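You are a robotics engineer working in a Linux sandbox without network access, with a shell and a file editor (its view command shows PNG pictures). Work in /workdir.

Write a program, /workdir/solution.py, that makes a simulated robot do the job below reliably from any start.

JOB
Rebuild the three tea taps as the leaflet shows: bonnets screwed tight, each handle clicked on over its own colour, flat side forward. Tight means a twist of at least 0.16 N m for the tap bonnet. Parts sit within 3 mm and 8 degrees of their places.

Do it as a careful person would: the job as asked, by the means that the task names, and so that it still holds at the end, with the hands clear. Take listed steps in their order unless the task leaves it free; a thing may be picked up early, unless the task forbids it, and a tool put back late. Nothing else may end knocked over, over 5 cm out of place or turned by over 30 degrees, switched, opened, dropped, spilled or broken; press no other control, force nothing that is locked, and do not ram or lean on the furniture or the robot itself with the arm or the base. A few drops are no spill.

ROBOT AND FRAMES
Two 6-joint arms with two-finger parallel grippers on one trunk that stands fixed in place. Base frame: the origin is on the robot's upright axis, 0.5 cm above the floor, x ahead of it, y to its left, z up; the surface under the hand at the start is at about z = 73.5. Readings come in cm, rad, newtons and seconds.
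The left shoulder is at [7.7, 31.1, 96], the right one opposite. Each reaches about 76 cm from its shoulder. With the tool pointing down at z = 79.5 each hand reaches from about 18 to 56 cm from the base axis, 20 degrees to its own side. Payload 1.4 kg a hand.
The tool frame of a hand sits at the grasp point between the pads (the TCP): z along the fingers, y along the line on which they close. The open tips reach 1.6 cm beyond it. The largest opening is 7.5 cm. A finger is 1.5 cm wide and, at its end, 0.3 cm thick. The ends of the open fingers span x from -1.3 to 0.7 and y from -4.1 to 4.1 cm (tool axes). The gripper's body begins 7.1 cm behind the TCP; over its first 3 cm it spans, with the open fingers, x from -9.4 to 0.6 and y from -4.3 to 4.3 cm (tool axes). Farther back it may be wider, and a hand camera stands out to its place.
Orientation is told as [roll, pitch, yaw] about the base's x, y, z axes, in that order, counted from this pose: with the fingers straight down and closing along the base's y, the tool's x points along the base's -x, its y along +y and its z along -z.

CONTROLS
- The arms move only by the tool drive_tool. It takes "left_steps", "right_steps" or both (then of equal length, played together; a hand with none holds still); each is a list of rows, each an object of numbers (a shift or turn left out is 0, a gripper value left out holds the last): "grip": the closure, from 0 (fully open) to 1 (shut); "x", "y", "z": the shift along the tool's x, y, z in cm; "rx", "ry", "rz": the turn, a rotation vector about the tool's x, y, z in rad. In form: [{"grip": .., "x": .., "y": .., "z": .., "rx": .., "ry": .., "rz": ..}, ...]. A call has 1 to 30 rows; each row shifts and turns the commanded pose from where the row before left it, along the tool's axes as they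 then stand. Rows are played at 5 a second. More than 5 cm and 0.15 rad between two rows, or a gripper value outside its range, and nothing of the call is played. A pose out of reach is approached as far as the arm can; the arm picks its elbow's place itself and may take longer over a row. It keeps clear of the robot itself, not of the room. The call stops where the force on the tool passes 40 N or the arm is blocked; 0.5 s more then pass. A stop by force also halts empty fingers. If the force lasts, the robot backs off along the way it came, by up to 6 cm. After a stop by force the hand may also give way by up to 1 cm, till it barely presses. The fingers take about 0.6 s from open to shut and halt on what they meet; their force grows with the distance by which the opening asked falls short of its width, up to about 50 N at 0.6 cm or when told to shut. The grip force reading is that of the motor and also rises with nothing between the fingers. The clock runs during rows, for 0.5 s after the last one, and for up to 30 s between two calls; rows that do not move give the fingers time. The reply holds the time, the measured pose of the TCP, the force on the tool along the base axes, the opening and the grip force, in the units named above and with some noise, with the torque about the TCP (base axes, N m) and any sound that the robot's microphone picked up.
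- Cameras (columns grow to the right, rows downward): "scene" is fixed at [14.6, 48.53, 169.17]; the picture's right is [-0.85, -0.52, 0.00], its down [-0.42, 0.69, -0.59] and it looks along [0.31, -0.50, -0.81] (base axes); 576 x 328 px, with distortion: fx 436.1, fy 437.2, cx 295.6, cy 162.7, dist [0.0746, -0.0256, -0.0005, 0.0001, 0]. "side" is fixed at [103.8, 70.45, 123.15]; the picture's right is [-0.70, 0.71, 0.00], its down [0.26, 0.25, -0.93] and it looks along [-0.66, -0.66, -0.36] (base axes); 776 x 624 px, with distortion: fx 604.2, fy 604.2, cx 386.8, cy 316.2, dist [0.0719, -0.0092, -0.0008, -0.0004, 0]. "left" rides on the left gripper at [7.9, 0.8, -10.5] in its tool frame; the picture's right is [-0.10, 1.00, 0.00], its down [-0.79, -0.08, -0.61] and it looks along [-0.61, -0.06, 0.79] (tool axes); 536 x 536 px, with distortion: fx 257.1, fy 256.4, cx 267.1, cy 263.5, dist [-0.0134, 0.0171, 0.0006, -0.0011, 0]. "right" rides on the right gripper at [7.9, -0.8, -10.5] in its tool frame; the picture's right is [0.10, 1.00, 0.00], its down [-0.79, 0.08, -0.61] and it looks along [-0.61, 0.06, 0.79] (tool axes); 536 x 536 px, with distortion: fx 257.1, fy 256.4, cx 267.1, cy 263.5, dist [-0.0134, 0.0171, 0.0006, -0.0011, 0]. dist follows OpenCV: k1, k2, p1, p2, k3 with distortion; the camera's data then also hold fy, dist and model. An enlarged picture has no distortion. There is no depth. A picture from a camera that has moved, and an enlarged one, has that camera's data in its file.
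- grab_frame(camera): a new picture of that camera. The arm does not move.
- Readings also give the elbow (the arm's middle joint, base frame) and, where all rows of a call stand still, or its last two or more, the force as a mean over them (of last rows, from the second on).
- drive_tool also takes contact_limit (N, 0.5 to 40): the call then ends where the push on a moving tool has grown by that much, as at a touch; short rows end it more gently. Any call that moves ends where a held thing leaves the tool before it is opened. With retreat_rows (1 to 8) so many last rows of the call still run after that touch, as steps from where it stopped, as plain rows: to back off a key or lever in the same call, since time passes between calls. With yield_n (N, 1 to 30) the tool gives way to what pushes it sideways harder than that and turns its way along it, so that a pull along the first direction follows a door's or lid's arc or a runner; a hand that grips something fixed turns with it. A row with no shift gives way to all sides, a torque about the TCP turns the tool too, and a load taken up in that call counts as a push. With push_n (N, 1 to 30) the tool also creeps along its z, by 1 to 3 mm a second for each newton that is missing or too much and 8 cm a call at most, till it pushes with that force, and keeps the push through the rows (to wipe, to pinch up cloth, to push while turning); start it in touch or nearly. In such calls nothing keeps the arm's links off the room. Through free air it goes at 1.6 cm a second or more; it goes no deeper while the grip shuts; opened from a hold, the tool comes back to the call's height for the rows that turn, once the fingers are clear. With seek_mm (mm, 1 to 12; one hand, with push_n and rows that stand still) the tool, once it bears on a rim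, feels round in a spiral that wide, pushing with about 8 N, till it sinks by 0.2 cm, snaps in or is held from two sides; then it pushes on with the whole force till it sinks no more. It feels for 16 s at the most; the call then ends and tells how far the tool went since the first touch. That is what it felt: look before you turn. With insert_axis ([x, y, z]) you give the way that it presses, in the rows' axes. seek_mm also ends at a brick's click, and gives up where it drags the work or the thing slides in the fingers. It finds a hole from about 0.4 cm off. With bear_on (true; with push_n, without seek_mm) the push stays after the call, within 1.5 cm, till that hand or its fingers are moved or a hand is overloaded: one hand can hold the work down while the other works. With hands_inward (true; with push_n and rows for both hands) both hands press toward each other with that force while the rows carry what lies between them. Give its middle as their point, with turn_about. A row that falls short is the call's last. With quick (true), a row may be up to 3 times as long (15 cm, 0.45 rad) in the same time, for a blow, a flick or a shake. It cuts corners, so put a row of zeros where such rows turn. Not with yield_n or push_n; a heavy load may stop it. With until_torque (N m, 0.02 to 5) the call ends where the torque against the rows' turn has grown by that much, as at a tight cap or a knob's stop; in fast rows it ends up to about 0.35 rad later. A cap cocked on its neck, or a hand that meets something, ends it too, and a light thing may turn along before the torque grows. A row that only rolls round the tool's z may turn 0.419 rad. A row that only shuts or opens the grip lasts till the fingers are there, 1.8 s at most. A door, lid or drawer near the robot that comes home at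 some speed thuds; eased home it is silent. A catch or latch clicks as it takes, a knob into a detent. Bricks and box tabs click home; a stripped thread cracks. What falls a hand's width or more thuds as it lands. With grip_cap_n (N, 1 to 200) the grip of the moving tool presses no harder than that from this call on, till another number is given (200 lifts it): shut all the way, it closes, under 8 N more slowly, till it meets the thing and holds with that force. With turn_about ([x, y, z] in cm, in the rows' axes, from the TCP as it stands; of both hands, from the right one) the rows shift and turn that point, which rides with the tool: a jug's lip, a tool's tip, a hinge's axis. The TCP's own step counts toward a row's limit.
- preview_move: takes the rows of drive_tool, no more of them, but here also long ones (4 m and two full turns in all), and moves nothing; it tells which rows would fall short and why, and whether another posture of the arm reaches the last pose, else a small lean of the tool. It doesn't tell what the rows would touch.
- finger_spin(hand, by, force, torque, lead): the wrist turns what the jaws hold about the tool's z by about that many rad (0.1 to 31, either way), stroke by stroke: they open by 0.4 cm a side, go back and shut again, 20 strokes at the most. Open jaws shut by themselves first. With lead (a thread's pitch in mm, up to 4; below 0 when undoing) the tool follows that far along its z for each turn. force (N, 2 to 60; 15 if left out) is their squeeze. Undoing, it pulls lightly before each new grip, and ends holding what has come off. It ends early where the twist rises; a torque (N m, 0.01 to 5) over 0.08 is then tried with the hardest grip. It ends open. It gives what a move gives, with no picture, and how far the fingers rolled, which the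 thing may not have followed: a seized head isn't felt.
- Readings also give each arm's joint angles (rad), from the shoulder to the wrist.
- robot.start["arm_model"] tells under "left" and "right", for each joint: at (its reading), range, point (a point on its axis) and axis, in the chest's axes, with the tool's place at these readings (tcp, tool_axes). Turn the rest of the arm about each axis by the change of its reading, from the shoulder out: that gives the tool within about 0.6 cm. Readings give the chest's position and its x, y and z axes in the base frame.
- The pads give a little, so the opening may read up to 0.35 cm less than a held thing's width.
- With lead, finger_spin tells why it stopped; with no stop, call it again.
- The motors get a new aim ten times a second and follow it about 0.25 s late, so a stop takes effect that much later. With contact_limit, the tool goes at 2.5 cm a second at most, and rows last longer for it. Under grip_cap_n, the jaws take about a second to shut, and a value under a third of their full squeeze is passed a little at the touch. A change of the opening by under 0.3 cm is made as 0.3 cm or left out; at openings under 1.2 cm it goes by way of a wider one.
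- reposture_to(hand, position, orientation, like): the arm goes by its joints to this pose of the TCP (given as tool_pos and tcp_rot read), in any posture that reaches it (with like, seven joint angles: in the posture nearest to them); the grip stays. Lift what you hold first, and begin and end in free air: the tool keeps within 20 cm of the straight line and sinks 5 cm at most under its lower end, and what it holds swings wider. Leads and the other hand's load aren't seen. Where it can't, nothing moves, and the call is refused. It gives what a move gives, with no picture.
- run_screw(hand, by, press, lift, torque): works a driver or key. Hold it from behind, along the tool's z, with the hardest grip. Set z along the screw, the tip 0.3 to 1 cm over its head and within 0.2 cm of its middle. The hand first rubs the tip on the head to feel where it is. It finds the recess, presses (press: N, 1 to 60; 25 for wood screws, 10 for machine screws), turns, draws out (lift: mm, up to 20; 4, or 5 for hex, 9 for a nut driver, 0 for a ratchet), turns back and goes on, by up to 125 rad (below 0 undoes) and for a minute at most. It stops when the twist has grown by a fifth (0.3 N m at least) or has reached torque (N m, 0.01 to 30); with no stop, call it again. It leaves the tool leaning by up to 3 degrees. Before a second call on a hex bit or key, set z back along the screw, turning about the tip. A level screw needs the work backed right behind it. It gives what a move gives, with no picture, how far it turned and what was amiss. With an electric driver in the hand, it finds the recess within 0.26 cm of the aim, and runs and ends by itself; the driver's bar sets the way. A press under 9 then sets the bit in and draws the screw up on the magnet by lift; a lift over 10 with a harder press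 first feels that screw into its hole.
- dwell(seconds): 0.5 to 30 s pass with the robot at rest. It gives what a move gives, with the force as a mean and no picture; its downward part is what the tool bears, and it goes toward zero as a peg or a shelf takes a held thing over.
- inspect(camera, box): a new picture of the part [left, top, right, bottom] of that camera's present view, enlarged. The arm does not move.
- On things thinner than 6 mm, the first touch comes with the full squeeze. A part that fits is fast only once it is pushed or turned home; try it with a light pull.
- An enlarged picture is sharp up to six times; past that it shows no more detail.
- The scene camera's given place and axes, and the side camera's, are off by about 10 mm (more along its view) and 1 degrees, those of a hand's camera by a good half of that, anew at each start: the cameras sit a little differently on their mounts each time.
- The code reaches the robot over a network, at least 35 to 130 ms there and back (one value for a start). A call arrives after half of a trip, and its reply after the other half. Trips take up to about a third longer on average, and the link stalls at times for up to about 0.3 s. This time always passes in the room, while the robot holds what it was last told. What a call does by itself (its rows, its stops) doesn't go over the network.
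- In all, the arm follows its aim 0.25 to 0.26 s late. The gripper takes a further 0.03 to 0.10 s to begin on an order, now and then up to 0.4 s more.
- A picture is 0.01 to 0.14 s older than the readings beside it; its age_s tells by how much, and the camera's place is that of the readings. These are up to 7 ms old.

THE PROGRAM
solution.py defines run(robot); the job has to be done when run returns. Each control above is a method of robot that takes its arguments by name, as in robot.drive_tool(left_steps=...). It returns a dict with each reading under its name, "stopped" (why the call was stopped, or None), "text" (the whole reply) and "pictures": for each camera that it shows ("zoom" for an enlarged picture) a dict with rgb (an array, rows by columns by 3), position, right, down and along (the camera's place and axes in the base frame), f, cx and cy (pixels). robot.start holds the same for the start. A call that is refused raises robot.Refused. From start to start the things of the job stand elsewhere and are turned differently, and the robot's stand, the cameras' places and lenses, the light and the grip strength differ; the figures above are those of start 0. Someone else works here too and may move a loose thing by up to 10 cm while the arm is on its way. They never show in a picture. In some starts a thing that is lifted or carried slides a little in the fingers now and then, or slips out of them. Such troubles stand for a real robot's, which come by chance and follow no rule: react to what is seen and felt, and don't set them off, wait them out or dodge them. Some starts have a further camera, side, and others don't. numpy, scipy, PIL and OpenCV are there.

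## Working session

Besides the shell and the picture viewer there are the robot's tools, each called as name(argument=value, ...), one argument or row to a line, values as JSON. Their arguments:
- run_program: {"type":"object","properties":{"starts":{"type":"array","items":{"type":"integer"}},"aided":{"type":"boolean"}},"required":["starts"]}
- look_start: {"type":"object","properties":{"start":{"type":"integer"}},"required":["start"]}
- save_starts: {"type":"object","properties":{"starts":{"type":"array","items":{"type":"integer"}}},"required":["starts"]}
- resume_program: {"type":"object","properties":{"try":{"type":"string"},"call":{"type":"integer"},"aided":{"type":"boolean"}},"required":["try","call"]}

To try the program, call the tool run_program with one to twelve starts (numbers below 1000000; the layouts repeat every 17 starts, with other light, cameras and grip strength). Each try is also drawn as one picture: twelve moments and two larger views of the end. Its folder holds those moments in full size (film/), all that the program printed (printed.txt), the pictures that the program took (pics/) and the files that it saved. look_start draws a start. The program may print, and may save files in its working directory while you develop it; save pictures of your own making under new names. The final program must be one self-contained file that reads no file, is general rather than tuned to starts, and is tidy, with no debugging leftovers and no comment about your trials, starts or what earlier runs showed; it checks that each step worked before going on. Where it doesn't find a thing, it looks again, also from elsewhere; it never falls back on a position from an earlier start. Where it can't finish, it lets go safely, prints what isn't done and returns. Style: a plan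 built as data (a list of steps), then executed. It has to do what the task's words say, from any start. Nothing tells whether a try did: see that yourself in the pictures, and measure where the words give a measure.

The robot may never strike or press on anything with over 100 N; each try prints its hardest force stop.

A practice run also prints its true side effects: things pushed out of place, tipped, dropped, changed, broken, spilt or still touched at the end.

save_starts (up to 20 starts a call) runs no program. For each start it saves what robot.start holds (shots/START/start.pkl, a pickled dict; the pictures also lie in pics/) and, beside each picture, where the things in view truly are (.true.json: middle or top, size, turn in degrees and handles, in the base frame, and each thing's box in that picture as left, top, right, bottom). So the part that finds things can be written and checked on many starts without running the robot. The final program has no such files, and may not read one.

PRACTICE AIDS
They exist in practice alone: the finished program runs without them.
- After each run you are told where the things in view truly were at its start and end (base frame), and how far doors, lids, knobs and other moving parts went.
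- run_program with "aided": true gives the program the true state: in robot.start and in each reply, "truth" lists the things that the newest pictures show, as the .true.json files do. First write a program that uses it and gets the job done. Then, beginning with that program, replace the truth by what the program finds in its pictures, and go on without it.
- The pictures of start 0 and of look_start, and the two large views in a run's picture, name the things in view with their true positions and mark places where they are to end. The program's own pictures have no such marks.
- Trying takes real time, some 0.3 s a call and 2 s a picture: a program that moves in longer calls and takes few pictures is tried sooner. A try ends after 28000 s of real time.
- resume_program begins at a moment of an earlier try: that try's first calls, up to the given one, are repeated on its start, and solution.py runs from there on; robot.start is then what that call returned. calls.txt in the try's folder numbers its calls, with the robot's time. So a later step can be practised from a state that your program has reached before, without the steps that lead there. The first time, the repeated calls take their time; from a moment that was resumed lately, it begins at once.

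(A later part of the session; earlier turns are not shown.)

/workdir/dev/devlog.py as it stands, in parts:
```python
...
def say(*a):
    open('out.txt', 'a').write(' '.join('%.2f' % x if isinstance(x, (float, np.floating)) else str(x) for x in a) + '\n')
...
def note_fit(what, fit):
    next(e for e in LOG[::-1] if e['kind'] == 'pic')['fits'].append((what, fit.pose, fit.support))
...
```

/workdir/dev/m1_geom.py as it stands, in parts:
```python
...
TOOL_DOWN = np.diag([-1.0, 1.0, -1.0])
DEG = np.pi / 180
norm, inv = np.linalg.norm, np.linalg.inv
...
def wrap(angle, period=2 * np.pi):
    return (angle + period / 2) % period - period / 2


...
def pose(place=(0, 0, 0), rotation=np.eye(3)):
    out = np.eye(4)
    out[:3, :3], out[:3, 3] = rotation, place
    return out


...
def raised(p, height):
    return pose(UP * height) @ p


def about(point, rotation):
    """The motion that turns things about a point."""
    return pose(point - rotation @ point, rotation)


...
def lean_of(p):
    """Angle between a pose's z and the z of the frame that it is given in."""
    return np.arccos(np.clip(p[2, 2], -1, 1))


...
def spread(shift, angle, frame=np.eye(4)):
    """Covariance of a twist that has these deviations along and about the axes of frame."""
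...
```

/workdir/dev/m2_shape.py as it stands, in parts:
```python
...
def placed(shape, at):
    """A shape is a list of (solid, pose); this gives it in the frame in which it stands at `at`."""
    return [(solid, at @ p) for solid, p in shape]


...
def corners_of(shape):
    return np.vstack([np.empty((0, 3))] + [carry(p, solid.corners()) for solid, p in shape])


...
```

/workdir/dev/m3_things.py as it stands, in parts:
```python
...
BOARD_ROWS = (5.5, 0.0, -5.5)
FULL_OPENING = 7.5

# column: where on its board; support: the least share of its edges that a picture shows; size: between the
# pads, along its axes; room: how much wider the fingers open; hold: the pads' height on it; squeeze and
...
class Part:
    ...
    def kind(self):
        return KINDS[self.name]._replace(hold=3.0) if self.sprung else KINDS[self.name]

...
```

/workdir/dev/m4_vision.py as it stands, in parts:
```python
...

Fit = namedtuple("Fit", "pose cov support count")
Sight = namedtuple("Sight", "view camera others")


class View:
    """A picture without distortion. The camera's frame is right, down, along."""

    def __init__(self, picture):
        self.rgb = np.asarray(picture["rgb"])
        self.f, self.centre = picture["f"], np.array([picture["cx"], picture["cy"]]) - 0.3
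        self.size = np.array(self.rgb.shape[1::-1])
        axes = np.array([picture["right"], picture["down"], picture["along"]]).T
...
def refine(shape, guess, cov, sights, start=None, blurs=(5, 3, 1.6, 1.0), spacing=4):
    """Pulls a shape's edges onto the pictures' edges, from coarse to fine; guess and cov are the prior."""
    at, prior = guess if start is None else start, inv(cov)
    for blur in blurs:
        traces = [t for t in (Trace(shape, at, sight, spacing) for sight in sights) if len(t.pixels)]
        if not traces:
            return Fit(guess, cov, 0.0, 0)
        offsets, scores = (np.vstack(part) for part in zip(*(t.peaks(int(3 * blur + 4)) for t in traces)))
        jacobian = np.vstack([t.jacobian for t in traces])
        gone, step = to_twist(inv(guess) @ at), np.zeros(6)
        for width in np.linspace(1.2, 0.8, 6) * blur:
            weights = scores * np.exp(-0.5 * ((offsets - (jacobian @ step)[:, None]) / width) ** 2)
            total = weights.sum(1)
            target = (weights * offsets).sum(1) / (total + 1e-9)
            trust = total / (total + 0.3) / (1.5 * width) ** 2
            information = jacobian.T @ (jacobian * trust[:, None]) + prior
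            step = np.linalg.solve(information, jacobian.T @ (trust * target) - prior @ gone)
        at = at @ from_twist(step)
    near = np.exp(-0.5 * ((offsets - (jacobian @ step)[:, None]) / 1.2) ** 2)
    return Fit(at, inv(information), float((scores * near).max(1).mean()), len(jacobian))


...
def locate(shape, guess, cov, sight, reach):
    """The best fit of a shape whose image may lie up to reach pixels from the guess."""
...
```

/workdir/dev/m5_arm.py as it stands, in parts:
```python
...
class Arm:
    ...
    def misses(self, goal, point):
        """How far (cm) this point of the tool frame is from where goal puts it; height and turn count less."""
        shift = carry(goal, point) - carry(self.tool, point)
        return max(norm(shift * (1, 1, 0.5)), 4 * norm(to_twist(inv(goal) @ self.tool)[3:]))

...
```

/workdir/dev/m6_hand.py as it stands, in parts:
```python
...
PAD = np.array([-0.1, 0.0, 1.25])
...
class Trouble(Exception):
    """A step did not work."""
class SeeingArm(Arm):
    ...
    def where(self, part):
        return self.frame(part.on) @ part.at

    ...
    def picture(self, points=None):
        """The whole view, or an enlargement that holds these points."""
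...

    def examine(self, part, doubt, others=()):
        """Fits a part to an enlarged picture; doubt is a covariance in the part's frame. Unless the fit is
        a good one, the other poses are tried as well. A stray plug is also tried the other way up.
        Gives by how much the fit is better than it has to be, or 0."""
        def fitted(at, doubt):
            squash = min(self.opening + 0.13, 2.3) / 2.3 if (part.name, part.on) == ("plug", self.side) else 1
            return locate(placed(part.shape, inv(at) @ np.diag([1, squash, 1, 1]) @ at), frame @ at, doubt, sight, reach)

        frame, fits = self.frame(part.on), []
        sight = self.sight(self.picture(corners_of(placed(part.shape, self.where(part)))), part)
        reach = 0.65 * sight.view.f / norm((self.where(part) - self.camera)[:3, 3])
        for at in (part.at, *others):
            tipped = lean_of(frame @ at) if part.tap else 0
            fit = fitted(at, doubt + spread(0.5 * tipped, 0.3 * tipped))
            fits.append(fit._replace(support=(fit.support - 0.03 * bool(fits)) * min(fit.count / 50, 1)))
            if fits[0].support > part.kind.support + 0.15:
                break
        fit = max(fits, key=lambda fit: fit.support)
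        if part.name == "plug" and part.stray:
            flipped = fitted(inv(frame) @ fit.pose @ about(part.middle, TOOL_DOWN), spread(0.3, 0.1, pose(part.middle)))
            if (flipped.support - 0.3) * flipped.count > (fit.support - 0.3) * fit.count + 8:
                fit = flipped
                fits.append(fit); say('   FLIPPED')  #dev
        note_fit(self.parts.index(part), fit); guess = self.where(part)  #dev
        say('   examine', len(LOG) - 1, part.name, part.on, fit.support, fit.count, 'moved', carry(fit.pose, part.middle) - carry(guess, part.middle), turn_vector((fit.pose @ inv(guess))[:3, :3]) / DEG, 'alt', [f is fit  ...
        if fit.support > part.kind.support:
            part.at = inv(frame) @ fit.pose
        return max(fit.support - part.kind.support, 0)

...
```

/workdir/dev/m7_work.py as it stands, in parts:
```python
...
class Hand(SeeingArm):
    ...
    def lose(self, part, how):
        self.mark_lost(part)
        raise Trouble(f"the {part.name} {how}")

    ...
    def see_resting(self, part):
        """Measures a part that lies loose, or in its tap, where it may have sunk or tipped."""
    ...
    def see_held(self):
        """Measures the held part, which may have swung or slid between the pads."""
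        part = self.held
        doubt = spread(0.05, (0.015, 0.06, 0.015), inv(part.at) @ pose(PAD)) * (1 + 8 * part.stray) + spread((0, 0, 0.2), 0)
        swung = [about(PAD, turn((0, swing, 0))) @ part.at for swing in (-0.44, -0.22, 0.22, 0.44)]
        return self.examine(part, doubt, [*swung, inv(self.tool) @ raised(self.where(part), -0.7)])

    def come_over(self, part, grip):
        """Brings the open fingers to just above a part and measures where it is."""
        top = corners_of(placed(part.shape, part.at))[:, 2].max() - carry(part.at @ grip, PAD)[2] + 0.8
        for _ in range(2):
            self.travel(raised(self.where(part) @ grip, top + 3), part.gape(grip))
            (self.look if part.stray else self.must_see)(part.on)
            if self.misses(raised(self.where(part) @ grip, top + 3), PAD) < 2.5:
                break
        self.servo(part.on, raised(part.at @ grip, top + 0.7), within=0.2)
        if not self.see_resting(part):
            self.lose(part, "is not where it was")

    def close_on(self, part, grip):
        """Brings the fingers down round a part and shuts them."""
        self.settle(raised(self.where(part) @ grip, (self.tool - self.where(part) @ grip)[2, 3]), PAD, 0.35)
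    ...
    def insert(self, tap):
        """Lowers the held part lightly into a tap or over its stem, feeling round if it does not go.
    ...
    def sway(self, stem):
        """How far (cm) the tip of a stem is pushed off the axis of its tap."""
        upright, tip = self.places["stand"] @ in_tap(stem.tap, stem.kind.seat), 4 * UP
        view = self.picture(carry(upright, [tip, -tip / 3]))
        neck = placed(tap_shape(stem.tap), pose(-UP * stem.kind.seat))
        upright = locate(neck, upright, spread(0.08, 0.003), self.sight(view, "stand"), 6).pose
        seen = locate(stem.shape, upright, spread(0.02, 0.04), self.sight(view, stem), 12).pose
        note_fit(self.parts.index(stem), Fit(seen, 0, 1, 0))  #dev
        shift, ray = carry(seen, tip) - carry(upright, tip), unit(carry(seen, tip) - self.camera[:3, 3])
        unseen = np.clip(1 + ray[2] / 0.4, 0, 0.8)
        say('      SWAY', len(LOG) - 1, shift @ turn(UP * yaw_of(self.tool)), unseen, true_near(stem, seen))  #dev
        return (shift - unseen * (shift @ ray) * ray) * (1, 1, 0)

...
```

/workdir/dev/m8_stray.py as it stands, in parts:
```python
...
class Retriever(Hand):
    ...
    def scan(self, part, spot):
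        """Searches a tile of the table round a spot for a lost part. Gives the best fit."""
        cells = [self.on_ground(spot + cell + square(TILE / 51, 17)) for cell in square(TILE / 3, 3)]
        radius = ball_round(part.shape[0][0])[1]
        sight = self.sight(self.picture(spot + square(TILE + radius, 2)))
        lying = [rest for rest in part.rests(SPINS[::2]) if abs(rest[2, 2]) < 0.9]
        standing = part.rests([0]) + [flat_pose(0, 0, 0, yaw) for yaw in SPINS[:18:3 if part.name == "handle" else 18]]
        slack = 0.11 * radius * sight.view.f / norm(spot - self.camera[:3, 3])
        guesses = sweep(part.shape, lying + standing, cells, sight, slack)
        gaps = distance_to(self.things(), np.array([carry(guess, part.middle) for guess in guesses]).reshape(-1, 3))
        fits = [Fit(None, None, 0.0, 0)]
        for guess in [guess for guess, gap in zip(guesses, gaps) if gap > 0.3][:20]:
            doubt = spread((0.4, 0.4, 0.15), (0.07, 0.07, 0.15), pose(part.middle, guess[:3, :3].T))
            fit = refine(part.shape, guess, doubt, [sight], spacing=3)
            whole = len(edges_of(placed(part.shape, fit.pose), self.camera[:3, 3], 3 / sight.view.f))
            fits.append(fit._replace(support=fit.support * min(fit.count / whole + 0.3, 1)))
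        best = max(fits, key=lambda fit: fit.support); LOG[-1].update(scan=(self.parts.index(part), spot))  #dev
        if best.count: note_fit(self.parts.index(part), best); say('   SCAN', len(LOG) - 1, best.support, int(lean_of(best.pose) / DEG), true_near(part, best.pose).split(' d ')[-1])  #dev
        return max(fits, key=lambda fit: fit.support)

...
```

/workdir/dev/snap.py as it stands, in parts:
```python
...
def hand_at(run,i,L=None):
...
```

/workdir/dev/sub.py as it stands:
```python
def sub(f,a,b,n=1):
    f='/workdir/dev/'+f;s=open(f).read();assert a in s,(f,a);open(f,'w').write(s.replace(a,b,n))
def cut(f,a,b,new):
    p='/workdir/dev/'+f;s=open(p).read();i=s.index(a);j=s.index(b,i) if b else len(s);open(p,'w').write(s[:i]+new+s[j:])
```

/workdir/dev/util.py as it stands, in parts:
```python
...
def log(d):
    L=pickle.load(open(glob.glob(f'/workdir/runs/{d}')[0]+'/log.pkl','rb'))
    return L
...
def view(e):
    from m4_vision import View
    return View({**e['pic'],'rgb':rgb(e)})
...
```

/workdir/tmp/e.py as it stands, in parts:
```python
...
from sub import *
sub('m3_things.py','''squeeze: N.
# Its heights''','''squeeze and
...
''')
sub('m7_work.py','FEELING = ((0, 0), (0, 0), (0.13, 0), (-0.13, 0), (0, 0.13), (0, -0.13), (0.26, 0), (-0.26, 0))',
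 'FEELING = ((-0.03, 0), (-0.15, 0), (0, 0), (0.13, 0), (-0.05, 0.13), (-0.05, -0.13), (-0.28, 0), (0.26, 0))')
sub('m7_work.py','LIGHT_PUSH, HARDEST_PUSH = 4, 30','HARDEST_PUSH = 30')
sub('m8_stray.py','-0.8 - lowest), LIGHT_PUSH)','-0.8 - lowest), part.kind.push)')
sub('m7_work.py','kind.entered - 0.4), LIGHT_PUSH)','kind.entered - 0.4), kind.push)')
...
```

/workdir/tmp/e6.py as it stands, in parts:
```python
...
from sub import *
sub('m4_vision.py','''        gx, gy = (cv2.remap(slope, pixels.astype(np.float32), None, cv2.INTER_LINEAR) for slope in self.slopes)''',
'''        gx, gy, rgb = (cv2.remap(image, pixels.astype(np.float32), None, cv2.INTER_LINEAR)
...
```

```bash
cd /workdir && pkill -f alts2.py; cat dev/sub.py; grep -n "def lean_of" -A4 dev/m1_geom.py; python3 - <<'EOF'
import sys;sys.path.insert(0,'dev')
from sub import *
import os;os.chdir('dev') if not os.path.exists('m6_hand.py') and 'dev/' not in open('dev/sub.py').read() else None
EOF
```

```text
def sub(f,a,b,n=1):
    f='/workdir/dev/'+f;s=open(f).read();assert a in s,(f,a);open(f,'w').write(s.replace(a,b,n))
def cut(f,a,b,new):
    p='/workdir/dev/'+f;s=open(p).read();i=s.index(a);j=s.index(b,i) if b else len(s);open(p,'w').write(s[:i]+new+s[j:])
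72:def lean_of(p):
73-    """Angle between a pose's z and the z of the frame that it is given in."""
74-    return np.arccos(np.clip(p[2, 2], -1, 1))
75-
76-
```

```bash
cd /workdir && python3 - <<'EOF'
import sys;sys.path.insert(0,'dev')
from sub import *
cut('m6_hand.py','    def examine(','        if part.name == "plug" and part.stray','''    def examine(self, part, doubt, others=()):
        """Fits a part to an enlarged picture; doubt is a covariance in the part's frame. Unless the fit is
        a good one, the other poses are tried as well; the more they are tipped, the better they have to fit.
        A stray plug is also tried the other way up. Gives by how much the fit is better than it has to be, or 0."""
        def fitted(at, doubt):
            squash = PLUG_SQUASH if (part.name, part.on) == ("plug", self.side) else 1
            return locate(placed(part.shape, inv(at) @ np.diag([1, squash, 1, 1]) @ at), frame @ at, doubt, sight, reach)

        frame, least, fits = self.frame(part.on), part.kind.support, []
        sight = self.sight(self.picture(corners_of(placed(part.shape, self.where(part)))), part)
        reach = 0.65 * sight.view.f / norm((self.where(part) - self.camera)[:3, 3])
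        for at in (part.at, *others):
            tipped = lean_of(at) if part.tap else 0
            fit = fitted(at, doubt + spread(0.5 * tipped, 0.3 * tipped))
            surprise = 0.03 * bool(fits) + 0.17 * lean_of(inv(frame if part.tap else self.where(part)) @ fit.pose)
            fits.append(fit._replace(support=fit.support - surprise))
            if fits[0].merit > least + 0.15:
                break
        fit = max(fits, key=lambda fit: (fit.support - 0.8 * least) * np.sqrt(fit.count))
''')
sub('m6_hand.py','''        if fit.support > part.kind.support:
            part.at = inv(frame) @ fit.pose
        return max(fit.support - part.kind.support, 0)''','''        if fit.merit > least:
            part.at = inv(frame) @ fit.pose
        return max(fit.merit - least, 0)''')
sub('m3_things.py','FULL_OPENING = 7.5\n','FULL_OPENING = 7.5\nPLUG_SQUASH = 0.955\n')
sub('m4_vision.py','''Fit = namedtuple("Fit", "pose cov support count")
Sight = namedtuple("Sight", "view camera others")
''','''Sight = namedtuple("Sight", "view camera others")


class Fit(namedtuple("Fit", "pose support count")):
    """A shape's pose, the share of its edges that the picture shows there, and how many points they have."""

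    @property
    def merit(self):
        return self.support * min(self.count / 50, 1)
''')
sub('m4_vision.py','Fit(guess, cov, 0.0, 0)','Fit(guess, 0.0, 0)')
sub('m4_vision.py','Fit(at, inv(information), float','Fit(at, float')
sub('m7_work.py','Fit(seen, 0, 1, 0)','Fit(seen, 1, 0)')
sub('m8_stray.py','Fit(None, None, 0.0, 0)','Fit(None, 0.0, 0)')
sub('m7_work.py','''            self.lose(part, "is not where it was")
''','''            self.lose(part, "is not where it was")
        if self.misses(raised(self.where(part) @ grip, top + 0.7), PAD) > 1.4:
            raise Trouble(f"the {part.name} needs another grip")
''')
EOF
grep -n "\.cov\|Fit(" dev/m*.py | cut -c1-140; cat dev/build.py
```

```text
dev/m4_vision.py:8:class Fit(namedtuple("Fit", "pose support count")):
dev/m4_vision.py:89:            return Fit(guess, 0.0, 0)
dev/m4_vision.py:102:    return Fit(at, float((scores * near).max(1).mean()), len(jacobian))
dev/m7_work.py:249:        note_fit(self.parts.index(stem), Fit(seen, 1, 0))  #dev
dev/m8_stray.py:46:        fits = [Fit(None, 0.0, 0)]
"""python3 dev/build.py [final | dev | experiment.py] [RUN CALL]: joins the modules into solution.py (with RUN CALL: for resume_program)"""
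import sys,glob,re,pickle,base64
D='/workdir/dev/';mode=sys.argv[1] if len(sys.argv)>1 else 'dev'
out=[]
for f in sorted(glob.glob(D+'m[0-9]*.py')):
    L=[l for l in open(f).read().split('\n') if not re.match(r'from m\d\w* import \*',l)]
    if mode=='final': L=[l for l in L if not l.endswith('#dev')]
    out.append('\n'.join(L).strip('\n'))
    if mode!='final' and f.endswith('m1_geom.py'): out.append(open(D+'devlog.py').read())
if mode not in('final','dev'): out.append(open(D+mode).read())
if len(sys.argv)>2:
    s=pickle.load(open(f'/workdir/runs/{sys.argv[2]}/snaps.pkl','rb'))[int(sys.argv[3])]
    out.append('import base64\nRESUME=_pk.loads(base64.b64decode(%r))'%base64.b64encode(s))
if mode!='final': out.append('''_run=run
class _Proxy:
    def __init__(s,r,start): s._r=r;s.start=start
    def __getattr__(s,k): return getattr(s._r,k)
def run(robot):
    import traceback
    if RESUME:
        st=RESUME[3]
        for p in st['pictures'].values(): p['rgb']=np.zeros(p['rgb'],np.uint8)
        robot=_Proxy(robot,st)
    try: _run(robot)
    except (Exception,Budget): say(traceback.format_exc());print(traceback.format_exc()[-600:])
    finally: save_log()''')
open('/workdir/solution.py','w').write('\n\n\n'.join(out)+'\n')
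compile(open('/workdir/solution.py').read(),'solution.py','exec')
```

```bash
cd /workdir && python3 - <<'EOF'
import sys;sys.path.insert(0,'dev')
from sub import *
cut('m6_hand.py','        def fitted(at, doubt):','        note_fit(self.parts.index(part), fit); guess','''        def fitted(at, doubt, handicap):
            squash = PLUG_SQUASH if (part.name, part.on) == ("plug", self.side) else 1
            fit = locate(placed(part.shape, inv(at) @ np.diag([1, squash, 1, 1]) @ at), frame @ at, doubt, sight, reach)
            swing = wrap(lean_of(inv(frame if part.tap else self.where(part)) @ fit.pose), np.pi)
            return fit._replace(support=fit.support - handicap - 0.17 * abs(swing))

        frame, least, fits = self.frame(part.on), part.kind.support, []
        sight = self.sight(self.picture(corners_of(placed(part.shape, self.where(part)))), part)
        reach = 0.65 * sight.view.f / norm((self.where(part) - self.camera)[:3, 3])
        for at in (part.at, *others):
            tipped = lean_of(at) if part.tap else 0
            fits.append(fitted(at, doubt + spread(0.5 * tipped, 0.3 * tipped), 0.03 * bool(fits)))
            if fits[0].merit > least + 0.15:
                break
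        fit = max(fits, key=lambda fit: (fit.support - 0.8 * least) * np.sqrt(fit.count))
        if part.name == "plug" and part.stray:
            flipped = fitted(inv(frame) @ fit.pose @ about(part.middle, TOOL_DOWN), spread(0.3, 0.1, pose(part.middle)), 0.03)
            fit = max(fit, flipped, key=lambda fit: (fit.support - least) * fit.count)
            if fit is flipped: fits.append(fit); say('   FLIPPED')  #dev
''')
EOF
grep -n "def wrap" -A3 dev/m1_geom.py; python3 dev/build.py dev; cat > tmp/p4.py <<'EOF'
import sys;sys.path.insert(0,'/workdir/dev')
from snap import *
for run,idx in (('030_start310',(44,74,80,93,135,190)),('030_start307',(48,94)),('030_start302',(271,292,311)),('030_start304',(420,536))):
    L=util.log(run)
    for i in idx:
        job,h,e=hand_at(run,i,L);p=job.parts[e['fits'][0][0]];b=lean_of(h.where(p))
        m=h.see_held() if p is h.held else h.see_resting(p)
        print(run,i,p.name,p.on,'%.2f'%m,int(b/DEG),'->',int(lean_of(h.where(p))/DEG))
EOF
OMP_NUM_THREADS=1 python3 tmp/p4.py
```

```text
25:def wrap(angle, period=2 * np.pi):
26-    return (angle + period / 2) % period - period / 2
27-
28-
030_start310 44 plug left 0.14 0 -> 0
030_start310 74 plug left 0.13 0 -> 1
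030_start310 80 plug stand 0.25 1 -> 19
030_start310 93 plug stand 0.09 49 -> 19
030_start310 135 plug stand 0.19 72 -> 57
030_start310 190 plug stand 0.09 58 -> 17
030_start307 48 plug right 0.18 0 -> 0
030_start307 94 plug right 0.19 0 -> 0
030_start302 271 stem left 0.03 0 -> 2
030_start302 292 stem left 0.04 0 -> 4
030_start302 311 stem left 0.00 0 -> 0
030_start304 420 stem stand 0.04 0 -> 37
030_start304 536 stem right 0.04 0 -> 2
```

```bash
cd /workdir && sed -i 's#min(self.count / 50, 1)#min(self.count / 60, 1)#' dev/m4_vision.py && python3 dev/build.py dev && cat dev/sum.py
```

```text
"""sum.py GLOB: troubles, and springs truly under each bonnet when it was first turned"""
import sys;sys.path.insert(0,'/workdir/dev')
from v import *
for d in sorted(glob.glob('/workdir/runs/'+sys.argv[1])):
    T=open(d+'/out.txt').read().split('\n');L=log(d.split('/')[-1]);under={}
    for e in L:
        t=e.get('truth') or e.get('r',{}).get('truth') or []
        for b in t:
            if 'bonnet' in b['name'] and 82<b['centre'][2]<86 and any('spring' in s['name'] and norm(np.subtract(s['centre'],b['centre']))<0.35 for s in t): under[round(b['centre'][1]/4.75)]=1
    sw=[l for l in T if 'SWAY' in l]
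    print(d[-12:],'springs under bonnets',len(under),'sway',len(sw),'ease',sum(' ease ' in l for l in T),'|',' ; '.join(l[8:60] for l in T if l.startswith('TROUBLE')),'|',[l[6:70] for l in T if '!!' in l and 'snap' not in l][:4])
```

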